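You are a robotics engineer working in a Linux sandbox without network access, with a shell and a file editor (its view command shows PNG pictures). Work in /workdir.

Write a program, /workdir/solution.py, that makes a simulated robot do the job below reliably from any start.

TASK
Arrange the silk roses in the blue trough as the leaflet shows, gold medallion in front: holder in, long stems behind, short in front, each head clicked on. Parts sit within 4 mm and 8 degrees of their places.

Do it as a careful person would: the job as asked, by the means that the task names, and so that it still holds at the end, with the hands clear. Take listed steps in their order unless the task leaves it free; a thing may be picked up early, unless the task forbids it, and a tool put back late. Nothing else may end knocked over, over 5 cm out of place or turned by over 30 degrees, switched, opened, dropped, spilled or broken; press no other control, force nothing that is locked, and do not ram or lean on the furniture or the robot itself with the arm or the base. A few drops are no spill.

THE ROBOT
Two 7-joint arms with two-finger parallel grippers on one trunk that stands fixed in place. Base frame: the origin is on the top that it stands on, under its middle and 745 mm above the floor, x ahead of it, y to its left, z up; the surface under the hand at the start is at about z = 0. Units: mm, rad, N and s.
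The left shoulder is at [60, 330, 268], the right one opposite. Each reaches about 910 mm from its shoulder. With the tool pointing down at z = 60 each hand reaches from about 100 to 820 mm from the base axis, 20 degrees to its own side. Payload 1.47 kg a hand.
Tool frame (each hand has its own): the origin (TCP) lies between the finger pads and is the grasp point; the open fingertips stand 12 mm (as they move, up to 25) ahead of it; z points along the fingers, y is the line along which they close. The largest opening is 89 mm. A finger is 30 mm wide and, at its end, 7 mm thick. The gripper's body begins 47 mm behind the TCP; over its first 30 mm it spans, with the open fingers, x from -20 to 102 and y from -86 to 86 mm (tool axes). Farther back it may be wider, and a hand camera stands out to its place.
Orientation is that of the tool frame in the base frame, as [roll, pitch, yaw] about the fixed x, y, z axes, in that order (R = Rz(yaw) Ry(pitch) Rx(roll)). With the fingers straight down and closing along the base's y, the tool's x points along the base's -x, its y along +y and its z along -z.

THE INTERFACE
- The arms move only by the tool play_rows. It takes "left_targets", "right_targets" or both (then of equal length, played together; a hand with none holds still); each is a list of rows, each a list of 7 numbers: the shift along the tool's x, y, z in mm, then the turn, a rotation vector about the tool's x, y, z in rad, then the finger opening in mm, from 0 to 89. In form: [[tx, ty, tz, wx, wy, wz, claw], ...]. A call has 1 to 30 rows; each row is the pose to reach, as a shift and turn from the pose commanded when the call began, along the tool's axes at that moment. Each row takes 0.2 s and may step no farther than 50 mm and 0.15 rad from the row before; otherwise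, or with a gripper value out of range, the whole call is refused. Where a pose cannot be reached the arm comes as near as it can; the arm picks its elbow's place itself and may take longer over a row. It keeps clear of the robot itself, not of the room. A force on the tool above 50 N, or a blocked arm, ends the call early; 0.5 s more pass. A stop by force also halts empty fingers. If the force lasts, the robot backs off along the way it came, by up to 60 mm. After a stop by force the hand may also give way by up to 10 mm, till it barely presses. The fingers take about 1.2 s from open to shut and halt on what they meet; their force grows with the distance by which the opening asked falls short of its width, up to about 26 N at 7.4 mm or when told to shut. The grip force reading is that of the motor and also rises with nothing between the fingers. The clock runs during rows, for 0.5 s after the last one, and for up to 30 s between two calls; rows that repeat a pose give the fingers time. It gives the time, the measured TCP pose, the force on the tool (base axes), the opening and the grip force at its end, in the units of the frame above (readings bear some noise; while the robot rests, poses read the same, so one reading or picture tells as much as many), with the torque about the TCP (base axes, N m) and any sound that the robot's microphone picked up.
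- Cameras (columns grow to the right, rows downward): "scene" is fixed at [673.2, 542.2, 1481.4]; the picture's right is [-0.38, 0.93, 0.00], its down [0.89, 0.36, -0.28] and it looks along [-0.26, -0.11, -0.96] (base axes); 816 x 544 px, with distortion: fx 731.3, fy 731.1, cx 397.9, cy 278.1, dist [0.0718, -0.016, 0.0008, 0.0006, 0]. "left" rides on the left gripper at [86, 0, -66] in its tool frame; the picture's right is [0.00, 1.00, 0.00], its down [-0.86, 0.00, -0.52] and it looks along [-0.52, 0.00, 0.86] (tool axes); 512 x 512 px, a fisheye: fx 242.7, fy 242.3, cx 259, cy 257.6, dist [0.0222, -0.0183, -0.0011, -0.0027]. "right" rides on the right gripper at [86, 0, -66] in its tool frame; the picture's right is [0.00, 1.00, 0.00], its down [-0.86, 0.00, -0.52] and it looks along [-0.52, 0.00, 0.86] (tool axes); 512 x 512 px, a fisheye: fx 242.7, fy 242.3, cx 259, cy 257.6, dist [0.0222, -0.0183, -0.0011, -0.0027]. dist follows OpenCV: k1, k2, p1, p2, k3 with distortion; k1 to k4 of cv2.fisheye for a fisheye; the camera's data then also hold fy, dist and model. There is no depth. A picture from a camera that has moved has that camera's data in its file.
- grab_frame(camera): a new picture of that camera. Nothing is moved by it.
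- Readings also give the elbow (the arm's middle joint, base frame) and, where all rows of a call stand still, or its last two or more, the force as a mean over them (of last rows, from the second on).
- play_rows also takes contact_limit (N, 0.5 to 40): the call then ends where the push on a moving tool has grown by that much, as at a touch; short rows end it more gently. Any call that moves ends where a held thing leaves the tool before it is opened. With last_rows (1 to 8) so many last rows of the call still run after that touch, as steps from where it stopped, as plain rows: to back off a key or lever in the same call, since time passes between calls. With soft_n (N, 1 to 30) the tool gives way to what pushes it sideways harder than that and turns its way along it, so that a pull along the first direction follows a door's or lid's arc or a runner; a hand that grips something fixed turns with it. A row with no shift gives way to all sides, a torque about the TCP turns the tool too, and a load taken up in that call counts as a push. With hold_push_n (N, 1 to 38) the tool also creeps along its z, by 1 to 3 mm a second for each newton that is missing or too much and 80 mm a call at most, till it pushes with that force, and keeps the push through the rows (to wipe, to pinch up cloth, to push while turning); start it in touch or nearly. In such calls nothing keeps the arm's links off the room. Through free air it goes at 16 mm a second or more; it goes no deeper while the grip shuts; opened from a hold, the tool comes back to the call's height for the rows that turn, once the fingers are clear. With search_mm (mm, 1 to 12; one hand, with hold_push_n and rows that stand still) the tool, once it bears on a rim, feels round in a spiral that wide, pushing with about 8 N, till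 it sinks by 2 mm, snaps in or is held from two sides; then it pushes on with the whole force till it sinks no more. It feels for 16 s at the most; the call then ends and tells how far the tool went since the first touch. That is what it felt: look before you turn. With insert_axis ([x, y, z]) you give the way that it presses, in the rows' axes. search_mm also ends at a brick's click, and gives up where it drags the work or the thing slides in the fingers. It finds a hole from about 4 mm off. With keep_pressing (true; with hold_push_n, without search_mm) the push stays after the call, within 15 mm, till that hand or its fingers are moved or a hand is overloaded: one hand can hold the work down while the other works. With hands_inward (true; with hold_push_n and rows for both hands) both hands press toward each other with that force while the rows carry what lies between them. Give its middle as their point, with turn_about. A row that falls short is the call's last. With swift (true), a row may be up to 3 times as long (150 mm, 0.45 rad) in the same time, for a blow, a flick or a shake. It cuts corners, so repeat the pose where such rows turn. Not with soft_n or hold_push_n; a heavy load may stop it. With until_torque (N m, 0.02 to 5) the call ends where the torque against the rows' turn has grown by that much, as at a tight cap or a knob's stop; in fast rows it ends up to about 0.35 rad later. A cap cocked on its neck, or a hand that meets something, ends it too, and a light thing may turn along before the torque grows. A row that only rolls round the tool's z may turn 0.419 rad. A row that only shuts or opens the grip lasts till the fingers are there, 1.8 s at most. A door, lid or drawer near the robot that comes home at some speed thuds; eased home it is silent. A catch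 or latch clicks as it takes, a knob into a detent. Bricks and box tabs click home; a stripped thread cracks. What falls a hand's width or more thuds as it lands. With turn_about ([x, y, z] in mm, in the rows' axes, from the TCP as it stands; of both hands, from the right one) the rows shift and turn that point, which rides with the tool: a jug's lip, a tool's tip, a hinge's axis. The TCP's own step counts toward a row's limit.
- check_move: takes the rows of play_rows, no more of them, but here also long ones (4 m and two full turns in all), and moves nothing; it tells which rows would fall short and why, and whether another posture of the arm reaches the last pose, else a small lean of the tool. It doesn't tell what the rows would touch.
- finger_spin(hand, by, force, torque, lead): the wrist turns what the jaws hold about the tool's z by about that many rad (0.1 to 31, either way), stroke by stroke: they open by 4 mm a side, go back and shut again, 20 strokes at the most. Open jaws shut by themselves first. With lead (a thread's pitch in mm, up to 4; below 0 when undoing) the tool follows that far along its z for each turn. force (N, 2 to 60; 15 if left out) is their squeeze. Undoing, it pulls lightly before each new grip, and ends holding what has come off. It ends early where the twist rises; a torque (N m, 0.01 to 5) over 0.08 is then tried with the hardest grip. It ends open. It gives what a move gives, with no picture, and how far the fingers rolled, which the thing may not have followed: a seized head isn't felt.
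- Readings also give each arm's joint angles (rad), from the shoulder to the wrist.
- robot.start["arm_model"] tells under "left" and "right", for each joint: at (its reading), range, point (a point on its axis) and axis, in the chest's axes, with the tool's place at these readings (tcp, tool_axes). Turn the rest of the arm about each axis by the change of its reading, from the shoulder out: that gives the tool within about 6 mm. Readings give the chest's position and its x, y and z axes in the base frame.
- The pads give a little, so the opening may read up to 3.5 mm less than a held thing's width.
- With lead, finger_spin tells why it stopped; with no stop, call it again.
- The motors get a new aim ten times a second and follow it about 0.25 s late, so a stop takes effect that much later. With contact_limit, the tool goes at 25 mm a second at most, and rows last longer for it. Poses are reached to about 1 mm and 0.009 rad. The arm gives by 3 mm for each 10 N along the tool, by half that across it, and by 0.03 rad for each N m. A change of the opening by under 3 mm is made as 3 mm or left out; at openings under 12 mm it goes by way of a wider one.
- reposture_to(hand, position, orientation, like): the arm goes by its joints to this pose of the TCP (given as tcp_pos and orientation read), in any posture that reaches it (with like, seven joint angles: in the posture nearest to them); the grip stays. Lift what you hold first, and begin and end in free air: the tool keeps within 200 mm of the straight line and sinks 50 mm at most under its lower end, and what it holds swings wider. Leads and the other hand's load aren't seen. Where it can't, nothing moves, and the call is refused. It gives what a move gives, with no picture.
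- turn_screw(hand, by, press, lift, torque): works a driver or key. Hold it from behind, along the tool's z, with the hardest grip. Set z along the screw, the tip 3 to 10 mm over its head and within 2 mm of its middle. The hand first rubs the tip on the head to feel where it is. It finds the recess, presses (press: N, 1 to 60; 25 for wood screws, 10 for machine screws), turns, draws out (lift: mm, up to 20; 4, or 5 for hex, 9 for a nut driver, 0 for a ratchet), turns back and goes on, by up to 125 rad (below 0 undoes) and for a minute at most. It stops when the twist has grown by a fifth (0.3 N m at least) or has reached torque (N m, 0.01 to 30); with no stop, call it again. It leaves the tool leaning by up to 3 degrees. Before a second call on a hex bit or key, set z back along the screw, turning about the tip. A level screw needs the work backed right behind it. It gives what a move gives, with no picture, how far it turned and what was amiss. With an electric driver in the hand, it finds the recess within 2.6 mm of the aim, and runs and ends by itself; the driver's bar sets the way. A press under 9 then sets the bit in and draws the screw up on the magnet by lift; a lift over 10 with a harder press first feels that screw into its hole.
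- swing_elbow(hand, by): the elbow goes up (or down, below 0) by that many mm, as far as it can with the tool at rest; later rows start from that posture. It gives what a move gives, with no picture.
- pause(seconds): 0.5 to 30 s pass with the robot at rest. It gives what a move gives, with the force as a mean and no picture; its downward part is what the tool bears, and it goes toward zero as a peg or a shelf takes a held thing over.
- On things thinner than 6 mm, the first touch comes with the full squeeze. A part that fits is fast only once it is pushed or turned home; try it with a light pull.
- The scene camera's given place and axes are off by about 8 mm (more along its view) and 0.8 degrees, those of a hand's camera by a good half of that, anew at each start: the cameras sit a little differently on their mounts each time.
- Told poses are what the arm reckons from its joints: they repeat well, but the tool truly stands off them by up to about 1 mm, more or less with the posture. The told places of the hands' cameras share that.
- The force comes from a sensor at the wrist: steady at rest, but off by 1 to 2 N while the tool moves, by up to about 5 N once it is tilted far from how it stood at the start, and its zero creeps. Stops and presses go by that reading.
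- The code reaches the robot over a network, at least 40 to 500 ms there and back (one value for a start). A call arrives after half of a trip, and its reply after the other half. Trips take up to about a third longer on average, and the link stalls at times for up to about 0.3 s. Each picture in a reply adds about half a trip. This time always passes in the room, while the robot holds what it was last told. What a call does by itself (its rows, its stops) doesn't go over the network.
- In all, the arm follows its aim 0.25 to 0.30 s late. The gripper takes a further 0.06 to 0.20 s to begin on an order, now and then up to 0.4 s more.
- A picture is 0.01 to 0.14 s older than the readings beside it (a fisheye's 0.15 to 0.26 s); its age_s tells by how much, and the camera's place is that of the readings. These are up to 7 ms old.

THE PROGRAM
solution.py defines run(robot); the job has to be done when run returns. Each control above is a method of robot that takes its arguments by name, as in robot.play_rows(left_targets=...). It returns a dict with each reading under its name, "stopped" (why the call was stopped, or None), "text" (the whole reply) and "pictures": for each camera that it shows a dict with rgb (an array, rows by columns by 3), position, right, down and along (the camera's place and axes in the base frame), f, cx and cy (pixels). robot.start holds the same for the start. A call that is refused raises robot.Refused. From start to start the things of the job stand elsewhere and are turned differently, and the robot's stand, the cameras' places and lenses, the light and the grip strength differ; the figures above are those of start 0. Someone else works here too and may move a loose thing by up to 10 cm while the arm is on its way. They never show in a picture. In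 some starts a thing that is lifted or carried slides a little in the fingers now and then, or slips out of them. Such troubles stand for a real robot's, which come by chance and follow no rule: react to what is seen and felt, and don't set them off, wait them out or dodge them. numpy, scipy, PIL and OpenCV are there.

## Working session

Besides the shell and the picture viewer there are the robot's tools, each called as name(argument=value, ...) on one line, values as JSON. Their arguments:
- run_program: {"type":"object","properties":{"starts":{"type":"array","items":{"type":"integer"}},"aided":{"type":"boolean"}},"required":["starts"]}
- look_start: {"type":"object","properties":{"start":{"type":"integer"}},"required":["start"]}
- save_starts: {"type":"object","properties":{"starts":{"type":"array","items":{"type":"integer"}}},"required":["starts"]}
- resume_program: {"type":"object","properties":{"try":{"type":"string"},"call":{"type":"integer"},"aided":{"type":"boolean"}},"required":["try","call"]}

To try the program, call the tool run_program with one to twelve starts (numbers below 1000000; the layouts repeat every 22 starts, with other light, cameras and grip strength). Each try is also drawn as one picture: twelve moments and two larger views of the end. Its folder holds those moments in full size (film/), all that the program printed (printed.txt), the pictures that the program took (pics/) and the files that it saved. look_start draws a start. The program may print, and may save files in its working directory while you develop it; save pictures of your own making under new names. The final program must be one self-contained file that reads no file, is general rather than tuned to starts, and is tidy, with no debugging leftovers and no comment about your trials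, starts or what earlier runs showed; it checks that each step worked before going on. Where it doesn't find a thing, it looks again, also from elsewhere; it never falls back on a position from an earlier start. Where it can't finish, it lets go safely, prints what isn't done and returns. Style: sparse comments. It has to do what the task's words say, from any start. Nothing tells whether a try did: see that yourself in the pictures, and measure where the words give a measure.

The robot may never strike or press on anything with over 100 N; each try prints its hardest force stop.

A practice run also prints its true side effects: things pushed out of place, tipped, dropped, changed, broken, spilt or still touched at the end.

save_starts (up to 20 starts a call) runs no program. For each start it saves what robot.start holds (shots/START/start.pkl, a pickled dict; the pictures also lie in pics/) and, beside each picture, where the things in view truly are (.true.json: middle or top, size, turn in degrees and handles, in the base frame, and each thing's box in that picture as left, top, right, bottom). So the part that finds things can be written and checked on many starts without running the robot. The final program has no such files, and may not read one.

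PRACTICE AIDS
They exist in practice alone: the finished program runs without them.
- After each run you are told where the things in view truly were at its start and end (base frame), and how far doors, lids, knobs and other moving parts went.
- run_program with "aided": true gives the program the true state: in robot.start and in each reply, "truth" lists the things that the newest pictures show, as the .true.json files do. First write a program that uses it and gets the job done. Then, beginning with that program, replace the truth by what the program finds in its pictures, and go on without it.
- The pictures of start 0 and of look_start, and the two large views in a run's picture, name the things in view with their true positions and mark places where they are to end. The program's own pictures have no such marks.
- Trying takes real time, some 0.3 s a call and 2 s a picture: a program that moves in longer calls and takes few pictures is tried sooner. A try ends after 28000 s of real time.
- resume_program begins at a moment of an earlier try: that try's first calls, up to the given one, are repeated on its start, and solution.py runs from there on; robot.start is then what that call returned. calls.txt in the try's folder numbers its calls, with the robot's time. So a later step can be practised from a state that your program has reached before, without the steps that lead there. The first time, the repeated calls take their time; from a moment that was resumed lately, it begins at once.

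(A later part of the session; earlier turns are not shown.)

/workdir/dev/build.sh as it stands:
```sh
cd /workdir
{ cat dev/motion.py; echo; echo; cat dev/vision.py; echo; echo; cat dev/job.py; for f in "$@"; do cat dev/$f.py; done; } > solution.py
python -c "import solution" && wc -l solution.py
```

run_program(starts=[20,21,300,302,304,317,318,319,323,330,331,337])

```text
start 20: the program ran to its end; ended at 734 s after 498 calls; force stops 0; side effects: none; picture: runs/036_start20/film.png
truly, at the start (base frame, mm): blue flower trough middle [388.0, 239.0, 47.0], turned 46.0 degrees; green stem holder middle [492.0, 138.0, 43.0], turned 46.0 degrees; long rose stem middle [140.0, 21.0, 73.0], turned 136.0 degrees; long rose stem middle [192.0, 74.0, 73.0], turned 136.0 degrees; long rose stem middle [245.0, 128.0, 73.0], turned 136.0 degrees; short rose stem middle [233.0, -70.0, 56.0], turned 136.0 degrees; short rose stem middle [285.0, -17.0, 56.0], turned 136.0 degrees; short rose stem middle [338.0, 37.0, 56.0], turned 136.0 degrees; white silk rose middle [643.0, 349.0, 42.0], turned 46.0 degrees; red silk rose middle [500.0, 375.0, 42.0], turned 46.0 degrees; white silk rose middle [615.0, 492.0, 42.0], turned 46.0 degrees; pink silk rose middle [586.0, 291.0, 42.0], turned 46.0 degrees; yellow silk rose middle [701.0, 408.0, 42.0], turned 46.0 degrees; pink silk rose middle [558.0, 433.0, 42.0], turned 46.0 degrees; rose leaflet middle [334.0, 631.0, 133.0], turned 56.0 degrees; brown work board middle [421.0, 208.0, 16.0], turned 46.0 degrees
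truly, at the end (base frame, mm): blue flower trough middle [389.0, 239.0, 47.0], turned 46.0 degrees; green stem holder middle [388.0, 239.0, 70.0], turned 46.0 degrees; long rose stem middle [140.0, 21.0, 73.0], turned 136.0 degrees; long rose stem middle [414.0, 307.0, 108.0], turned 45.0 degrees; long rose stem middle [369.0, 259.0, 108.0], turned 46.0 degrees; short rose stem middle [363.0, 173.0, 91.0], turned 46.0 degrees; short rose stem middle [455.0, 267.0, 91.0], turned 46.0 degrees; short rose stem middle [408.0, 219.0, 91.0], turned 45.0 degrees; white silk rose middle [414.0, 307.0, 185.0], turned 1.0 degrees; red silk rose middle [369.0, 259.0, 185.0], turned 1.0 degrees; white silk rose middle [615.0, 492.0, 42.0], turned 46.0 degrees; pink silk rose middle [363.0, 173.0, 150.0], turned 1.0 degrees; yellow silk rose middle [701.0, 408.0, 42.0], turned 46.0 degrees; pink silk rose middle [455.0, 267.0, 150.0], turned 1.0 degrees; brown work board middle [421.0, 208.0, 16.0], turned 46.0 degrees; rose leaflet middle [334.0, 631.0, 133.0], turned 56.0 degrees
long stem: none is seen
long stem: none is seen
long stem: none is seen
long stem: none is seen
not done: long stem
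yellow head: none is seen
yellow head: none is seen
yellow head: none is seen
yellow head: none is seen
not done: yellow head
not done: white head

start 21: the program ran to its end; ended at 738 s after 422 calls; force stops 0; side effects: none; picture: runs/036_start21/film.png
truly, at the start (base frame, mm): blue flower trough middle [319.0, 329.0, 47.0], turned 89.0 degrees; green stem holder middle [451.0, 352.0, 43.0], turned -88.0 degrees; long rose stem middle [286.0, 0.0, 73.0], turned 179.0 degrees; long rose stem middle [288.0, 75.0, 73.0], turned 179.0 degrees; long rose stem middle [289.0, 150.0, 73.0], turned 179.0 degrees; short rose stem middle [416.0, -3.0, 56.0], turned 179.0 degrees; short rose stem middle [418.0, 72.0, 56.0], turned 179.0 degrees; short rose stem middle [419.0, 147.0, 56.0], turned 179.0 degrees; white silk rose middle [429.0, 583.0, 42.0], turned 89.0 degrees; red silk rose middle [308.0, 504.0, 42.0], turned 89.0 degrees; white silk rose middle [311.0, 668.0, 42.0], turned 89.0 degrees; pink silk rose middle [428.0, 501.0, 42.0], turned 89.0 degrees; yellow silk rose middle [431.0, 665.0, 42.0], turned 89.0 degrees; pink silk rose middle [310.0, 586.0, 42.0], turned 89.0 degrees; rose leaflet middle [-30.0, 660.0, 133.0], turned 84.0 degrees; brown work board middle [364.0, 328.0, 16.0], turned 89.0 degrees
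truly, at the end (base frame, mm): blue flower trough middle [319.0, 329.0, 47.0], turned 89.0 degrees; green stem holder middle [318.0, 329.0, 70.0], turned -92.0 degrees; long rose stem middle [288.0, 264.0, 108.0], turned 87.0 degrees; long rose stem middle [294.0, 396.0, 108.0], turned 88.0 degrees; long rose stem middle [290.0, 330.0, 108.0], turned 87.0 degrees; short rose stem middle [343.0, 261.0, 91.0], turned 87.0 degrees; short rose stem middle [350.0, 394.0, 91.0], turned 88.0 degrees; white silk rose middle [288.0, 264.0, 185.0], turned 87.0 degrees; red silk rose middle [290.0, 330.0, 185.0], turned 86.0 degrees; white silk rose middle [294.0, 396.0, 185.0], turned 87.0 degrees; pink silk rose middle [343.0, 261.0, 150.0], turned 86.0 degrees; yellow silk rose middle [347.0, 328.0, 150.0], turned 86.0 degrees; pink silk rose middle [350.0, 394.0, 150.0], turned 86.0 degrees; brown work board middle [364.0, 328.0, 16.0], turned 89.0 degrees

start 300: the program ran to its end; ended at 887 s after 478 calls; force stops 0; side effects: none; picture: runs/036_start300/film.png
truly, at the start (base frame, mm): blue flower trough middle [311.0, 327.0, 47.0], turned 91.0 degrees; green stem holder middle [456.0, 330.0, 43.0], turned 91.0 degrees; long rose stem middle [281.0, -20.0, 22.0], turned 55.0 degrees; long rose stem middle [291.0, 72.0, 73.0], turned -179.0 degrees; long rose stem middle [289.0, 147.0, 73.0], turned -179.0 degrees; short rose stem middle [422.0, 0.0, 56.0], turned -179.0 degrees; short rose stem middle [421.0, 74.0, 56.0], turned -179.0 degrees; short rose stem middle [419.0, 149.0, 56.0], turned -179.0 degrees; white silk rose middle [411.0, 586.0, 42.0], turned 91.0 degrees; red silk rose middle [292.0, 502.0, 42.0], turned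 91.0 degrees; white silk rose middle [289.0, 666.0, 42.0], turned 91.0 degrees; pink silk rose middle [412.0, 504.0, 42.0], turned 91.0 degrees; yellow silk rose middle [409.0, 668.0, 42.0], turned 91.0 degrees; pink silk rose middle [291.0, 584.0, 42.0], turned 91.0 degrees; brown work board middle [356.0, 328.0, 16.0], turned 91.0 degrees; rose leaflet middle [9.0, 658.0, 133.0], turned 89.0 degrees
truly, at the end (base frame, mm): blue flower trough middle [311.0, 327.0, 47.0], turned 91.0 degrees; green stem holder middle [310.0, 328.0, 70.0], turned 92.0 degrees; long rose stem middle [284.0, 261.0, 108.0], turned -90.0 degrees; long rose stem middle [280.0, 392.0, 108.0], turned 91.0 degrees; long rose stem middle [281.0, 326.0, 108.0], turned 92.0 degrees; short rose stem middle [340.0, 262.0, 91.0], turned 92.0 degrees; short rose stem middle [335.0, 395.0, 91.0], turned 91.0 degrees; short rose stem middle [337.0, 329.0, 91.0], turned 92.0 degrees; white silk rose middle [284.0, 261.0, 185.0], turned 92.0 degrees; red silk rose middle [281.0, 326.0, 185.0], turned 105.0 degrees; white silk rose middle [280.0, 392.0, 185.0], turned 92.0 degrees; pink silk rose middle [340.0, 262.0, 150.0], turned 93.0 degrees; yellow silk rose middle [337.0, 329.0, 150.0], turned 93.0 degrees; pink silk rose middle [335.0, 395.0, 150.0], turned 93.0 degrees; brown work board middle [356.0, 328.0, 16.0], turned 91.0 degrees

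start 302: the program ran to its end; ended at 834 s after 464 calls; force stops 0; side effects: none; picture: runs/036_start302/film.png
truly, at the start (base frame, mm): blue flower trough middle [300.0, 312.0, 47.0], turned 90.0 degrees; green stem holder middle [445.0, 312.0, 43.0], turned 90.0 degrees; long rose stem middle [276.0, -19.0, 73.0], turned -180.0 degrees; long rose stem middle [276.0, 56.0, 73.0], turned -180.0 degrees; long rose stem middle [275.0, 131.0, 73.0], turned -180.0 degrees; short rose stem middle [471.0, -80.0, 11.0], turned 58.0 degrees; short rose stem middle [406.0, 57.0, 56.0], turned -180.0 degrees; short rose stem middle [405.0, 132.0, 56.0], turned -180.0 degrees; white silk rose middle [404.0, 569.0, 42.0], turned 90.0 degrees; red silk rose middle [284.0, 486.0, 42.0], turned 90.0 degrees; white silk rose middle [283.0, 650.0, 42.0], turned 90.0 degrees; pink silk rose middle [404.0, 487.0, 42.0], turned 90.0 degrees; yellow silk rose middle [403.0, 651.0, 42.0], turned 90.0 degrees; pink silk rose middle [284.0, 568.0, 42.0], turned 90.0 degrees; brown work board middle [345.0, 312.0, 16.0], turned 90.0 degrees; rose leaflet middle [22.0, 658.0, 133.0], turned 97.0 degrees
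truly, at the end (base frame, mm): blue flower trough middle [300.0, 312.0, 47.0], turned 90.0 degrees; green stem holder middle [299.0, 311.0, 70.0], turned 90.0 degrees; long rose stem middle [272.0, 245.0, 108.0], turned 90.0 degrees; long rose stem middle [271.0, 377.0, 108.0], turned 91.0 degrees; long rose stem middle [271.0, 311.0, 108.0], turned 91.0 degrees; short rose stem middle [327.0, 246.0, 91.0], turned -91.0 degrees; short rose stem middle [326.0, 378.0, 91.0], turned 90.0 degrees; short rose stem middle [328.0, 312.0, 91.0], turned 91.0 degrees; white silk rose middle [272.0, 245.0, 185.0], turned 90.0 degrees; red silk rose middle [271.0, 311.0, 185.0], turned 90.0 degrees; white silk rose middle [271.0, 378.0, 185.0], turned 90.0 degrees; pink silk rose middle [327.0, 246.0, 150.0], turned 90.0 degrees; yellow silk rose middle [328.0, 312.0, 150.0], turned 91.0 degrees; pink silk rose middle [326.0, 378.0, 150.0], turned 90.0 degrees; brown work board middle [345.0, 312.0, 16.0], turned 90.0 degrees

start 304: the program ran to its end; ended at 791 s after 468 calls; force stops 0; side effects: none; picture: runs/036_start304/film.png
truly, at the start (base frame, mm): blue flower trough middle [351.0, 300.0, 47.0], turned 90.0 degrees; green stem holder middle [496.0, 300.0, 43.0], turned 90.0 degrees; long rose stem middle [327.0, -30.0, 73.0], turned -180.0 degrees; long rose stem middle [327.0, 45.0, 73.0], turned -180.0 degrees; long rose stem middle [327.0, 120.0, 73.0], turned -180.0 degrees; short rose stem middle [440.0, -48.0, 56.0], turned -15.0 degrees; short rose stem middle [457.0, 45.0, 56.0], turned -180.0 degrees; short rose stem middle [457.0, 120.0, 56.0], turned -180.0 degrees; white silk rose middle [456.0, 557.0, 42.0], turned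 90.0 degrees; red silk rose middle [336.0, 475.0, 42.0], turned 90.0 degrees; white silk rose middle [336.0, 639.0, 42.0], turned 90.0 degrees; pink silk rose middle [456.0, 475.0, 42.0], turned 90.0 degrees; yellow silk rose middle [456.0, 639.0, 42.0], turned 90.0 degrees; pink silk rose middle [336.0, 557.0, 42.0], turned 90.0 degrees; brown work board middle [396.0, 300.0, 16.0], turned 90.0 degrees; rose leaflet middle [16.0, 625.0, 133.0], turned 89.0 degrees
truly, at the end (base frame, mm): blue flower trough middle [351.0, 300.0, 47.0], turned 90.0 degrees; green stem holder middle [350.0, 300.0, 70.0], turned 90.0 degrees; long rose stem middle [322.0, 234.0, 108.0], turned 92.0 degrees; long rose stem middle [322.0, 366.0, 108.0], turned 91.0 degrees; long rose stem middle [322.0, 299.0, 108.0], turned 90.0 degrees; short rose stem middle [379.0, 234.0, 91.0], turned 91.0 degrees; short rose stem middle [379.0, 366.0, 91.0], turned 91.0 degrees; short rose stem middle [378.0, 300.0, 91.0], turned 90.0 degrees; white silk rose middle [322.0, 234.0, 185.0], turned 90.0 degrees; red silk rose middle [322.0, 299.0, 185.0], turned 90.0 degrees; white silk rose middle [322.0, 366.0, 185.0], turned 90.0 degrees; pink silk rose middle [379.0, 234.0, 150.0], turned 90.0 degrees; yellow silk rose middle [378.0, 300.0, 150.0], turned 90.0 degrees; pink silk rose middle [379.0, 366.0, 150.0], turned 90.0 degrees; brown work board middle [396.0, 300.0, 16.0], turned 90.0 degrees

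start 317: the program ran to its end; ended at 837 s after 482 calls; force stops 0; side effects: none; picture: runs/036_start317/film.png
truly, at the start (base frame, mm): blue flower trough middle [303.0, 331.0, 47.0], turned 87.0 degrees; green stem holder middle [448.0, 323.0, 43.0], turned 87.0 degrees; long rose stem middle [260.0, 2.0, 73.0], turned 177.0 degrees; long rose stem middle [264.0, 77.0, 73.0], turned 177.0 degrees; long rose stem middle [268.0, 152.0, 73.0], turned 177.0 degrees; short rose stem middle [370.0, -22.0, 56.0], turned -40.0 degrees; short rose stem middle [394.0, 70.0, 56.0], turned 177.0 degrees; short rose stem middle [396.0, 161.0, 56.0], turned 15.0 degrees; white silk rose middle [422.0, 581.0, 42.0], turned 87.0 degrees; red silk rose middle [298.0, 506.0, 42.0], turned 87.0 degrees; white silk rose middle [307.0, 670.0, 42.0], turned 87.0 degrees; pink silk rose middle [418.0, 500.0, 42.0], turned 87.0 degrees; yellow silk rose middle [427.0, 663.0, 42.0], turned 87.0 degrees; pink silk rose middle [303.0, 588.0, 42.0], turned 87.0 degrees; rose leaflet middle [-47.0, 619.0, 133.0], turned 87.0 degrees; brown work board middle [348.0, 328.0, 16.0], turned 87.0 degrees
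truly, at the end (base frame, mm): blue flower trough middle [303.0, 331.0, 47.0], turned 87.0 degrees; green stem holder middle [304.0, 330.0, 70.0], turned 87.0 degrees; long rose stem middle [272.0, 266.0, 108.0], turned 87.0 degrees; long rose stem middle [280.0, 398.0, 108.0], turned 87.0 degrees; long rose stem middle [277.0, 332.0, 108.0], turned 87.0 degrees; short rose stem middle [329.0, 263.0, 91.0], turned 86.0 degrees; short rose stem middle [336.0, 395.0, 91.0], turned 87.0 degrees; short rose stem middle [333.0, 329.0, 91.0], turned 88.0 degrees; white silk rose middle [272.0, 266.0, 185.0], turned 74.0 degrees; red silk rose middle [277.0, 332.0, 185.0], turned 83.0 degrees; white silk rose middle [280.0, 398.0, 185.0], turned 83.0 degrees; pink silk rose middle [329.0, 263.0, 150.0], turned 83.0 degrees; yellow silk rose middle [333.0, 329.0, 150.0], turned 83.0 degrees; pink silk rose middle [336.0, 395.0, 150.0], turned 83.0 degrees; brown work board middle [348.0, 328.0, 16.0], turned 87.0 degrees

start 318: the program ran to its end; ended at 760 s after 488 calls; force stops 0; side effects: none; picture: runs/036_start318/film.png
truly, at the start (base frame, mm): blue flower trough middle [257.0, 328.0, 47.0], turned -75.0 degrees; green stem holder middle [421.0, 311.0, 43.0], turned 92.0 degrees; long rose stem middle [262.0, -25.0, 73.0], turned -178.0 degrees; long rose stem middle [260.0, 50.0, 73.0], turned -178.0 degrees; long rose stem middle [257.0, 125.0, 73.0], turned -178.0 degrees; short rose stem middle [392.0, -20.0, 56.0], turned -178.0 degrees; short rose stem middle [390.0, 54.0, 56.0], turned -178.0 degrees; short rose stem middle [387.0, 129.0, 56.0], turned -178.0 degrees; white silk rose middle [372.0, 566.0, 42.0],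 turned 92.0 degrees; red silk rose middle [255.0, 480.0, 42.0], turned 92.0 degrees; white silk rose middle [249.0, 644.0, 42.0], turned 92.0 degrees; pink silk rose middle [375.0, 484.0, 42.0], turned 92.0 degrees; yellow silk rose middle [369.0, 648.0, 42.0], turned 92.0 degrees; pink silk rose middle [252.0, 562.0, 42.0], turned 92.0 degrees; brown work board middle [321.0, 307.0, 16.0], turned 92.0 degrees; rose leaflet middle [24.0, 654.0, 133.0], turned 90.0 degrees
truly, at the end (base frame, mm): blue flower trough middle [257.0, 328.0, 47.0], turned -75.0 degrees; green stem holder middle [258.0, 328.0, 70.0], turned 105.0 degrees; long rose stem middle [267.0, 399.0, 108.0], turned -76.0 degrees; long rose stem middle [302.0, 272.0, 108.0], turned -75.0 degrees; long rose stem middle [285.0, 335.0, 108.0], turned -74.0 degrees; short rose stem middle [248.0, 257.0, 91.0], turned -76.0 degrees; short rose stem middle [231.0, 321.0, 91.0], turned -75.0 degrees; short rose stem middle [213.0, 385.0, 91.0], turned -74.0 degrees; white silk rose middle [267.0, 399.0, 185.0], turned -73.0 degrees; red silk rose middle [285.0, 335.0, 185.0], turned -72.0 degrees; white silk rose middle [302.0, 272.0, 185.0], turned -73.0 degrees; pink silk rose middle [213.0, 385.0, 150.0], turned -73.0 degrees; yellow silk rose middle [231.0, 321.0, 150.0], turned -73.0 degrees; pink silk rose middle [248.0, 257.0, 150.0], turned -73.0 degrees; brown work board middle [321.0, 307.0, 16.0], turned 92.0 degrees; rose leaflet middle [24.0, 654.0, 133.0], turned 90.0 degrees

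start 319: the program ran to its end; ended at 949 s after 578 calls; force stops 0; side effects: none; picture: runs/036_start319/film.png
truly, at the start (base frame, mm): blue flower trough middle [263.0, 199.0, 47.0], turned -61.0 degrees; green stem holder middle [418.0, 238.0, 43.0], turned 91.0 degrees; long rose stem middle [254.0, -95.0, 73.0], turned -179.0 degrees; long rose stem middle [253.0, -20.0, 73.0], turned -179.0 degrees; long rose stem middle [252.0, 55.0, 73.0], turned -179.0 degrees; short rose stem middle [384.0, -92.0, 56.0], turned -179.0 degrees; short rose stem middle [383.0, -17.0, 56.0], turned -179.0 degrees; short rose stem middle [382.0, 58.0, 56.0], turned -179.0 degrees; white silk rose middle [373.0, 495.0, 42.0], turned 91.0 degrees; red silk rose middle [255.0, 410.0, 42.0], turned 91.0 degrees; white silk rose middle [252.0, 574.0, 42.0], turned 91.0 degrees; pink silk rose middle [375.0, 413.0, 42.0], turned 91.0 degrees; yellow silk rose middle [372.0, 577.0, 42.0], turned 91.0 degrees; pink silk rose middle [253.0, 492.0, 42.0], turned 91.0 degrees; rose leaflet middle [15.0, 646.0, 133.0], turned 93.0 degrees; brown work board middle [318.0, 237.0, 16.0], turned 91.0 degrees
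truly, at the end (base frame, mm): blue flower trough middle [263.0, 198.0, 47.0], turned -61.0 degrees; green stem holder middle [262.0, 198.0, 70.0], turned 119.0 degrees; long rose stem middle [255.0, 271.0, 108.0], turned -61.0 degrees; long rose stem middle [318.0, 153.0, 108.0], turned -62.0 degrees; long rose stem middle [286.0, 213.0, 108.0], turned -62.0 degrees; short rose stem middle [205.0, 243.0, 91.0], turned -62.0 degrees; short rose stem middle [269.0, 128.0, 91.0], turned -60.0 degrees; short rose stem middle [238.0, 184.0, 91.0], turned -62.0 degrees; white silk rose middle [256.0, 275.0, 185.0], turned -60.0 degrees; red silk rose middle [286.0, 216.0, 185.0], turned -60.0 degrees; white silk rose middle [318.0, 153.0, 185.0], turned -60.0 degrees; pink silk rose middle [205.0, 243.0, 150.0], turned 120.0 degrees; yellow silk rose middle [238.0, 184.0, 150.0], turned 119.0 degrees; pink silk rose middle [270.0, 131.0, 150.0], turned 121.0 degrees; brown work board middle [318.0, 237.0, 16.0], turned 91.0 degrees
looking the roses over: the pink head isn't on its stem
looking the roses over: the yellow head isn't on its stem
not done: looking the roses over

start 323: the program ran to its end; ended at 1043 s after 539 calls; force stops 0; side effects: none; picture: runs/036_start323/film.png
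truly, at the start (base frame, mm): blue flower trough middle [287.0, 340.0, 47.0], turned -102.0 degrees; green stem holder middle [439.0, 308.0, 43.0], turned 87.0 degrees; long rose stem middle [251.0, -11.0, 73.0], turned 177.0 degrees; long rose stem middle [255.0, 64.0, 73.0], turned 177.0 degrees; long rose stem middle [259.0, 138.0, 73.0], turned 177.0 degrees; short rose stem middle [381.0, -19.0, 56.0], turned 177.0 degrees; short rose stem middle [385.0, 56.0, 56.0], turned 177.0 degrees; short rose stem middle [389.0, 131.0, 56.0], turned 177.0 degrees; white silk rose middle [414.0, 567.0, 42.0], turned 87.0 degrees; red silk rose middle [290.0, 492.0, 42.0], turned 87.0 degrees; white silk rose middle [299.0, 656.0, 42.0], turned 87.0 degrees; pink silk rose middle [409.0, 485.0, 42.0], turned 87.0 degrees; yellow silk rose middle [419.0, 649.0, 42.0], turned 87.0 degrees; pink silk rose middle [294.0, 574.0, 42.0], turned 87.0 degrees; brown work board middle [340.0, 314.0, 16.0], turned 87.0 degrees; rose leaflet middle [33.0, 667.0, 133.0], turned 91.0 degrees
truly, at the end (base frame, mm): blue flower trough middle [287.0, 340.0, 47.0], turned -102.0 degrees; green stem holder middle [287.0, 340.0, 70.0], turned 77.0 degrees; long rose stem middle [328.0, 399.0, 108.0], turned 77.0 degrees; long rose stem middle [300.0, 270.0, 108.0], turned -104.0 degrees; long rose stem middle [314.0, 334.0, 108.0], turned -102.0 degrees; short rose stem middle [274.0, 410.0, 91.0], turned -103.0 degrees; short rose stem middle [260.0, 346.0, 91.0], turned -103.0 degrees; short rose stem middle [245.0, 282.0, 91.0], turned -101.0 degrees; white silk rose middle [328.0, 399.0, 185.0], turned -118.0 degrees; red silk rose middle [314.0, 334.0, 185.0], turned -106.0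 degrees; white silk rose middle [300.0, 270.0, 185.0], turned -106.0 degrees; pink silk rose middle [274.0, 410.0, 150.0], turned -106.0 degrees; yellow silk rose middle [260.0, 346.0, 150.0], turned -117.0 degrees; pink silk rose middle [245.0, 282.0, 150.0], turned -106.0 degrees; brown work board middle [340.0, 314.0, 16.0], turned 87.0 degrees; rose leaflet middle [33.0, 667.0, 133.0], turned 91.0 degrees
long stem: the arm met something on its way
letting go: it slipped out of the fingers (long)
short stem: it slipped out of the fingers (short)

start 330: the program ran to its end; ended at 963 s after 560 calls; force stops 0; side effects: none; picture: runs/036_start330/film.png
truly, at the start (base frame, mm): blue flower trough middle [279.0, 357.0, 47.0], turned 123.0 degrees; green stem holder middle [439.0, 349.0, 43.0], turned 93.0 degrees; long rose stem middle [286.0, 11.0, 73.0], turned -177.0 degrees; long rose stem middle [282.0, 86.0, 73.0], turned -177.0 degrees; long rose stem middle [279.0, 161.0, 73.0], turned -177.0 degrees; short rose stem middle [416.0, 18.0, 56.0], turned -177.0 degrees; short rose stem middle [412.0, 93.0, 56.0], turned -177.0 degrees; short rose stem middle [408.0, 167.0, 56.0], turned -177.0 degrees; white silk rose middle [386.0, 604.0, 42.0], turned 93.0 degrees; red silk rose middle [270.0, 516.0, 42.0], turned 93.0 degrees; white silk rose middle [262.0, 680.0, 42.0], turned 93.0 degrees; pink silk rose middle [390.0, 522.0, 42.0], turned 93.0 degrees; yellow silk rose middle [382.0, 686.0, 42.0], turned 93.0 degrees; pink silk rose middle [266.0, 598.0, 42.0], turned 93.0 degrees; brown work board middle [339.0, 344.0, 16.0], turned 93.0 degrees
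truly, at the end (base frame, mm): blue flower trough middle [279.0, 357.0, 47.0], turned 123.0 degrees; green stem holder middle [281.0, 358.0, 70.0], turned 123.0 degrees; long rose stem middle [293.0, 286.0, 108.0], turned 123.0 degrees; long rose stem middle [221.0, 396.0, 108.0], turned 124.0 degrees; long rose stem middle [257.0, 341.0, 108.0], turned 124.0 degrees; short rose stem middle [340.0, 317.0, 91.0], turned 122.0 degrees; short rose stem middle [268.0, 427.0, 91.0], turned 122.0 degrees; short rose stem middle [305.0, 372.0, 91.0], turned 123.0 degrees; white silk rose middle [294.0, 283.0, 185.0], turned 126.0 degrees; red silk rose middle [256.0, 337.0, 185.0], turned 126.0 degrees; white silk rose middle [220.0, 393.0, 185.0], turned 126.0 degrees; pink silk rose middle [339.0, 315.0, 150.0], turned 126.0 degrees; yellow silk rose middle [305.0, 370.0, 150.0], turned 137.0 degrees; pink silk rose middle [268.0, 425.0, 150.0], turned 133.0 degrees; brown work board middle [339.0, 344.0, 16.0], turned 93.0 degrees; rose leaflet middle [-14.0, 673.0, 133.0], turned 87.0 degrees

start 331: the program ran to its end; ended at 691 s after 459 calls; force stops 0; side effects: none; picture: runs/036_start331/film.png
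truly, at the start (base frame, mm): blue flower trough middle [305.0, 272.0, 47.0], turned 88.0 degrees; green stem holder middle [434.0, 298.0, 43.0], turned -93.0 degrees; long rose stem middle [267.0, -57.0, 73.0], turned 178.0 degrees; long rose stem middle [270.0, 18.0, 73.0], turned 178.0 degrees; long rose stem middle [273.0, 93.0, 73.0], turned 178.0 degrees; short rose stem middle [397.0, -62.0, 56.0], turned 178.0 degrees; short rose stem middle [400.0, 13.0, 56.0], turned 178.0 degrees; short rose stem middle [403.0, 88.0, 56.0], turned 178.0 degrees; white silk rose middle [421.0, 524.0, 42.0], turned 88.0 degrees; red silk rose middle [298.0, 447.0, 42.0], turned 88.0 degrees; white silk rose middle [305.0, 611.0, 42.0], turned 88.0 degrees; pink silk rose middle [418.0, 442.0, 42.0], turned 88.0 degrees; yellow silk rose middle [424.0, 606.0, 42.0], turned 88.0 degrees; pink silk rose middle [301.0, 529.0, 42.0], turned 88.0 degrees; brown work board middle [350.0, 270.0, 16.0], turned 88.0 degrees
truly, at the end (base frame, mm): blue flower trough middle [305.0, 272.0, 47.0], turned 88.0 degrees; green stem holder middle [305.0, 272.0, 70.0], turned -93.0 degrees; long rose stem middle [274.0, 207.0, 108.0], turned 88.0 degrees; long rose stem middle [280.0, 340.0, 108.0], turned 88.0 degrees; short rose stem middle [330.0, 205.0, 91.0], turned 88.0 degrees; short rose stem middle [336.0, 337.0, 91.0], turned 89.0 degrees; short rose stem middle [334.0, 271.0, 91.0], turned 87.0 degrees; white silk rose middle [274.0, 207.0, 185.0], turned 84.0 degrees; red silk rose middle [278.0, 274.0, 185.0], turned 85.0 degrees; white silk rose middle [280.0, 340.0, 185.0], turned 85.0 degrees; pink silk rose middle [330.0, 205.0, 150.0], turned 85.0 degrees; yellow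 silk rose middle [334.0, 271.0, 150.0], turned 85.0 degrees; pink silk rose middle [336.0, 337.0, 150.0], turned 85.0 degrees; brown work board middle [350.0, 270.0, 16.0], turned 88.0 degrees

start 337: the program ran to its end; ended at 918 s after 545 calls; force stops 0; side effects: none; picture: runs/036_start337/film.png
truly, at the start (base frame, mm): blue flower trough middle [309.0, 347.0, 47.0], turned 92.0 degrees; green stem holder middle [455.0, 376.0, 43.0], turned -105.0 degrees; long rose stem middle [296.0, 16.0, 73.0], turned -178.0 degrees; long rose stem middle [293.0, 91.0, 73.0], turned -178.0 degrees; long rose stem middle [290.0, 166.0, 73.0], turned -178.0 degrees; short rose stem middle [426.0, 21.0, 56.0], turned -178.0 degrees; short rose stem middle [423.0, 96.0, 56.0], turned -178.0 degrees; short rose stem middle [420.0, 171.0, 56.0], turned -178.0 degrees; white silk rose middle [405.0, 608.0, 42.0], turned 92.0 degrees; red silk rose middle [288.0, 521.0, 42.0], turned 92.0 degrees; white silk rose middle [283.0, 685.0, 42.0], turned 92.0 degrees; pink silk rose middle [408.0, 526.0, 42.0], turned 92.0 degrees; yellow silk rose middle [403.0, 689.0, 42.0], turned 92.0 degrees; pink silk rose middle [285.0, 603.0, 42.0], turned 92.0 degrees; brown work board middle [354.0, 349.0, 16.0], turned 92.0 degrees
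truly, at the end (base frame, mm): blue flower trough middle [309.0, 347.0, 47.0], turned 92.0 degrees; green stem holder middle [311.0, 348.0, 70.0], turned -88.0 degrees; long rose stem middle [284.0, 282.0, 108.0], turned 90.0 degrees; long rose stem middle [280.0, 414.0, 108.0], turned 91.0 degrees; long rose stem middle [282.0, 348.0, 108.0], turned 96.0 degrees; short rose stem middle [341.0, 284.0, 91.0], turned 92.0 degrees; short rose stem middle [337.0, 415.0, 91.0], turned 91.0 degrees; short rose stem middle [339.0, 348.0, 91.0], turned 91.0 degrees; white silk rose middle [282.0, 285.0, 185.0], turned 92.0 degrees; red silk rose middle [280.0, 351.0, 185.0], turned 94.0 degrees; white silk rose middle [277.0, 417.0, 185.0], turned 94.0 degrees; pink silk rose middle [339.0, 286.0, 150.0], turned 94.0 degrees; yellow silk rose middle [339.0, 348.0, 150.0], turned 93.0 degrees; pink silk rose middle [337.0, 415.0, 150.0], turned 93.0 degrees; brown work board middle [354.0, 349.0, 16.0], turned 92.0 degrees
not done: a rose still leans
```

View /workdir/runs/036_start20/film.png

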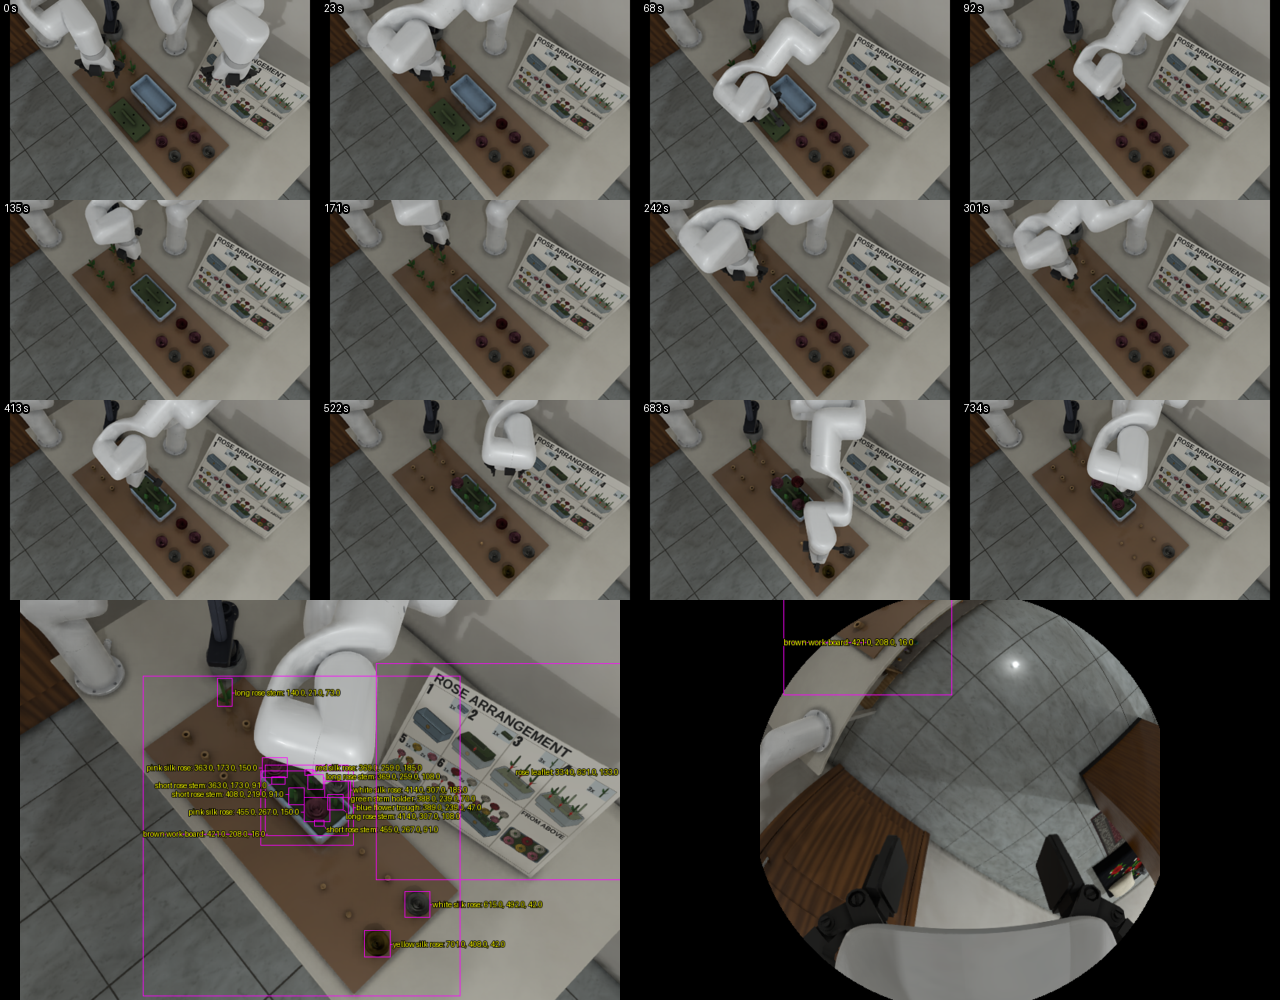

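```bash
cd /workdir && sh dev/build.sh dbg && cat dev/off.py | head -40; for r in 319 330 337; do tail -32 runs/036_start$r/calls.txt | awk '{printf "%s ", substr($4,1,4)}'; echo; done
```

```text
1277 solution.py
import sys,itertools,time,pickle; sys.path.insert(0,'dev')
from data import *
from mont import *
import types
np.set_printoptions(precision=2,suppress=True,linewidth=170)
def setup(g,*files):
    for f in files: exec(open(f'dev/{f}.py').read(),g)
def arm(l): return types.SimpleNamespace(p=np.array(l['p']),R=np.array(l['R']),gap=l['gap'])
def wb(v): 
    n=np.dstack([np.exp(v.b),np.ones_like(v.b),np.exp(v.r)])*v.light[...,None]
    return np.clip(n**.8*200,0,255).astype('u1')
cm=lambda a,lo,hi: cv2.applyColorMap((np.clip((a-lo)/(hi-lo),0,1)*255).astype('u1'),cv2.COLORMAP_TURBO)
play play play play play play play play play play play play play play play play play play play play play play play repo grab repo grab play repo grab repo grab 
play play play play play play play play play play play play play play play play repo grab repo grab play play play play play play play play repo grab repo grab 
play play play play play play play play play play play play play play play play play play play play play play play play play play play play repo grab repo grab 
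```

run_program(starts=[319,330,337,323], aided=true)

```text
start 319: the program ran to its end; ended at 848 s after 517 calls; force stops 0; side effects: none; picture: runs/037_start319/film.png
truly, at the start (base frame, mm): blue flower trough middle [263.0, 199.0, 47.0], turned -61.0 degrees; green stem holder middle [418.0, 238.0, 43.0], turned 91.0 degrees; long rose stem middle [254.0, -95.0, 73.0], turned -179.0 degrees; long rose stem middle [253.0, -20.0, 73.0], turned -179.0 degrees; long rose stem middle [252.0, 55.0, 73.0], turned -179.0 degrees; short rose stem middle [384.0, -92.0, 56.0], turned -179.0 degrees; short rose stem middle [383.0, -17.0, 56.0], turned -179.0 degrees; short rose stem middle [382.0, 58.0, 56.0], turned -179.0 degrees; white silk rose middle [373.0, 495.0, 42.0], turned 91.0 degrees; red silk rose middle [255.0, 410.0, 42.0], turned 91.0 degrees; white silk rose middle [252.0, 574.0, 42.0], turned 91.0 degrees; pink silk rose middle [375.0, 413.0, 42.0], turned 91.0 degrees; yellow silk rose middle [372.0, 577.0, 42.0], turned 91.0 degrees; pink silk rose middle [253.0, 492.0, 42.0], turned 91.0 degrees; rose leaflet middle [15.0, 646.0, 133.0], turned 93.0 degrees; brown work board middle [318.0, 237.0, 16.0], turned 91.0 degrees
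truly, at the end (base frame, mm): blue flower trough middle [263.0, 199.0, 47.0], turned -61.0 degrees; green stem holder middle [262.0, 199.0, 70.0], turned 118.0 degrees; long rose stem middle [256.0, 269.0, 108.0], turned -63.0 degrees; long rose stem middle [319.0, 154.0, 108.0], turned -63.0 degrees; long rose stem middle [289.0, 211.0, 108.0], turned -65.0 degrees; short rose stem middle [206.0, 245.0, 91.0], turned -62.0 degrees; short rose stem middle [269.0, 127.0, 91.0], turned -62.0 degrees; short rose stem middle [236.0, 186.0, 91.0], turned -63.0 degrees; white silk rose middle [258.0, 267.0, 185.0], turned -61.0 degrees; red silk rose middle [292.0, 210.0, 185.0], turned -62.0 degrees; white silk rose middle [322.0, 153.0, 185.0], turned -61.0 degrees; pink silk rose middle [206.0, 245.0, 150.0], turned 119.0 degrees; yellow silk rose middle [236.0, 186.0, 150.0], turned 119.0 degrees; pink silk rose middle [271.0, 127.0, 150.0], turned 119.0 degrees; brown work board middle [318.0, 237.0, 16.0], turned 91.0 degrees
looking the roses over: the pink head isn't on its stem
looking the roses over: the pink head isn't on its stem
not done: looking the roses over

start 330: the program ran to its end; ended at 886 s after 504 calls; force stops 0; side effects: none; picture: runs/037_start330/film.png
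truly, at the start (base frame, mm): blue flower trough middle [279.0, 357.0, 47.0], turned 123.0 degrees; green stem holder middle [439.0, 349.0, 43.0], turned 93.0 degrees; long rose stem middle [286.0, 11.0, 73.0], turned -177.0 degrees; long rose stem middle [282.0, 86.0, 73.0], turned -177.0 degrees; long rose stem middle [279.0, 161.0, 73.0], turned -177.0 degrees; short rose stem middle [416.0, 18.0, 56.0], turned -177.0 degrees; short rose stem middle [412.0, 93.0, 56.0], turned -177.0 degrees; short rose stem middle [408.0, 167.0, 56.0], turned -177.0 degrees; white silk rose middle [386.0, 604.0, 42.0], turned 93.0 degrees; red silk rose middle [270.0, 516.0, 42.0], turned 93.0 degrees; white silk rose middle [262.0, 680.0, 42.0], turned 93.0 degrees; pink silk rose middle [390.0, 522.0, 42.0], turned 93.0 degrees; yellow silk rose middle [382.0, 686.0, 42.0], turned 93.0 degrees; pink silk rose middle [266.0, 598.0, 42.0], turned 93.0 degrees; brown work board middle [339.0, 344.0, 16.0], turned 93.0 degrees
truly, at the end (base frame, mm): blue flower trough middle [279.0, 357.0, 47.0], turned 123.0 degrees; green stem holder middle [278.0, 358.0, 70.0], turned 123.0 degrees; long rose stem middle [291.0, 287.0, 108.0], turned 123.0 degrees; long rose stem middle [219.0, 397.0, 108.0], turned 123.0 degrees; long rose stem middle [254.0, 342.0, 108.0], turned 123.0 degrees; short rose stem middle [338.0, 318.0, 91.0], turned 124.0 degrees; short rose stem middle [266.0, 428.0, 91.0], turned 124.0 degrees; short rose stem middle [302.0, 374.0, 91.0], turned 123.0 degrees; white silk rose middle [291.0, 287.0, 185.0], turned 127.0 degrees; red silk rose middle [254.0, 342.0, 185.0], turned 127.0 degrees; white silk rose middle [219.0, 397.0, 185.0], turned 127.0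 degrees; pink silk rose middle [338.0, 318.0, 150.0], turned 127.0 degrees; yellow silk rose middle [302.0, 374.0, 150.0], turned 126.0 degrees; pink silk rose middle [266.0, 428.0, 150.0], turned 126.0 degrees; brown work board middle [339.0, 344.0, 16.0], turned 93.0 degrees
not done: a rose still leans

start 337: the program ran to its end; ended at 809 s after 537 calls; force stops 0; side effects: none; picture: runs/037_start337/film.png
truly, at the start (base frame, mm): blue flower trough middle [309.0, 347.0, 47.0], turned 92.0 degrees; green stem holder middle [455.0, 376.0, 43.0], turned -105.0 degrees; long rose stem middle [296.0, 16.0, 73.0], turned -178.0 degrees; long rose stem middle [293.0, 91.0, 73.0], turned -178.0 degrees; long rose stem middle [290.0, 166.0, 73.0], turned -178.0 degrees; short rose stem middle [426.0, 21.0, 56.0], turned -178.0 degrees; short rose stem middle [423.0, 96.0, 56.0], turned -178.0 degrees; short rose stem middle [420.0, 171.0, 56.0], turned -178.0 degrees; white silk rose middle [405.0, 608.0, 42.0], turned 92.0 degrees; red silk rose middle [288.0, 521.0, 42.0], turned 92.0 degrees; white silk rose middle [283.0, 685.0, 42.0], turned 92.0 degrees; pink silk rose middle [408.0, 526.0, 42.0], turned 92.0 degrees; yellow silk rose middle [403.0, 689.0, 42.0], turned 92.0 degrees; pink silk rose middle [285.0, 603.0, 42.0], turned 92.0 degrees; brown work board middle [354.0, 349.0, 16.0], turned 92.0 degrees
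truly, at the end (base frame, mm): blue flower trough middle [309.0, 347.0, 47.0], turned 92.0 degrees; green stem holder middle [311.0, 347.0, 70.0], turned -88.0 degrees; long rose stem middle [286.0, 280.0, 108.0], turned 90.0 degrees; long rose stem middle [281.0, 412.0, 108.0], turned 92.0 degrees; long rose stem middle [282.0, 346.0, 108.0], turned 91.0 degrees; short rose stem middle [342.0, 282.0, 91.0], turned 93.0 degrees; short rose stem middle [337.0, 414.0, 91.0], turned 91.0 degrees; short rose stem middle [339.0, 348.0, 91.0], turned 91.0 degrees; white silk rose middle [286.0, 280.0, 185.0], turned 94.0 degrees; red silk rose middle [282.0, 346.0, 185.0], turned 93.0 degrees; white silk rose middle [281.0, 412.0, 185.0], turned 105.0 degrees; pink silk rose middle [342.0, 282.0, 150.0], turned 94.0 degrees; yellow silk rose middle [339.0, 348.0, 150.0], turned 94.0 degrees; pink silk rose middle [337.0, 414.0, 150.0], turned 94.0 degrees; brown work board middle [354.0, 349.0, 16.0], turned 92.0 degrees

start 323: the program ran to its end; ended at 838 s after 459 calls; force stops 0; side effects: none; picture: runs/037_start323/film.png
truly, at the start (base frame, mm): blue flower trough middle [287.0, 340.0, 47.0], turned -102.0 degrees; green stem holder middle [439.0, 308.0, 43.0], turned 87.0 degrees; long rose stem middle [251.0, -11.0, 73.0], turned 177.0 degrees; long rose stem middle [255.0, 64.0, 73.0], turned 177.0 degrees; long rose stem middle [259.0, 138.0, 73.0], turned 177.0 degrees; short rose stem middle [381.0, -19.0, 56.0], turned 177.0 degrees; short rose stem middle [385.0, 56.0, 56.0], turned 177.0 degrees; short rose stem middle [389.0, 131.0, 56.0], turned 177.0 degrees; white silk rose middle [414.0, 567.0, 42.0], turned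 87.0 degrees; red silk rose middle [290.0, 492.0, 42.0], turned 87.0 degrees; white silk rose middle [299.0, 656.0, 42.0], turned 87.0 degrees; pink silk rose middle [409.0, 485.0, 42.0], turned 87.0 degrees; yellow silk rose middle [419.0, 649.0, 42.0], turned 87.0 degrees; pink silk rose middle [294.0, 574.0, 42.0], turned 87.0 degrees; brown work board middle [340.0, 314.0, 16.0], turned 87.0 degrees; rose leaflet middle [33.0, 667.0, 133.0], turned 91.0 degrees
truly, at the end (base frame, mm): blue flower trough middle [287.0, 340.0, 47.0], turned -102.0 degrees; green stem holder middle [288.0, 340.0, 70.0], turned 78.0 degrees; long rose stem middle [330.0, 399.0, 108.0], turned -101.0 degrees; long rose stem middle [303.0, 269.0, 108.0], turned -103.0 degrees; long rose stem middle [316.0, 335.0, 108.0], turned -104.0 degrees; short rose stem middle [275.0, 410.0, 91.0], turned -102.0 degrees; short rose stem middle [261.0, 346.0, 91.0], turned -103.0 degrees; white silk rose middle [330.0, 399.0, 185.0], turned -118.0 degrees; red silk rose middle [316.0, 335.0, 185.0], turned -106.0 degrees; white silk rose middle [303.0, 269.0, 185.0], turned -116.0 degrees; pink silk rose middle [275.0, 410.0, 150.0], turned -105.0 degrees; yellow silk rose middle [261.0, 346.0, 150.0], turned -106.0 degrees; pink silk rose middle [248.0, 282.0, 150.0], turned -118.0 degrees; brown work board middle [340.0, 314.0, 16.0], turned 87.0 degrees
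```

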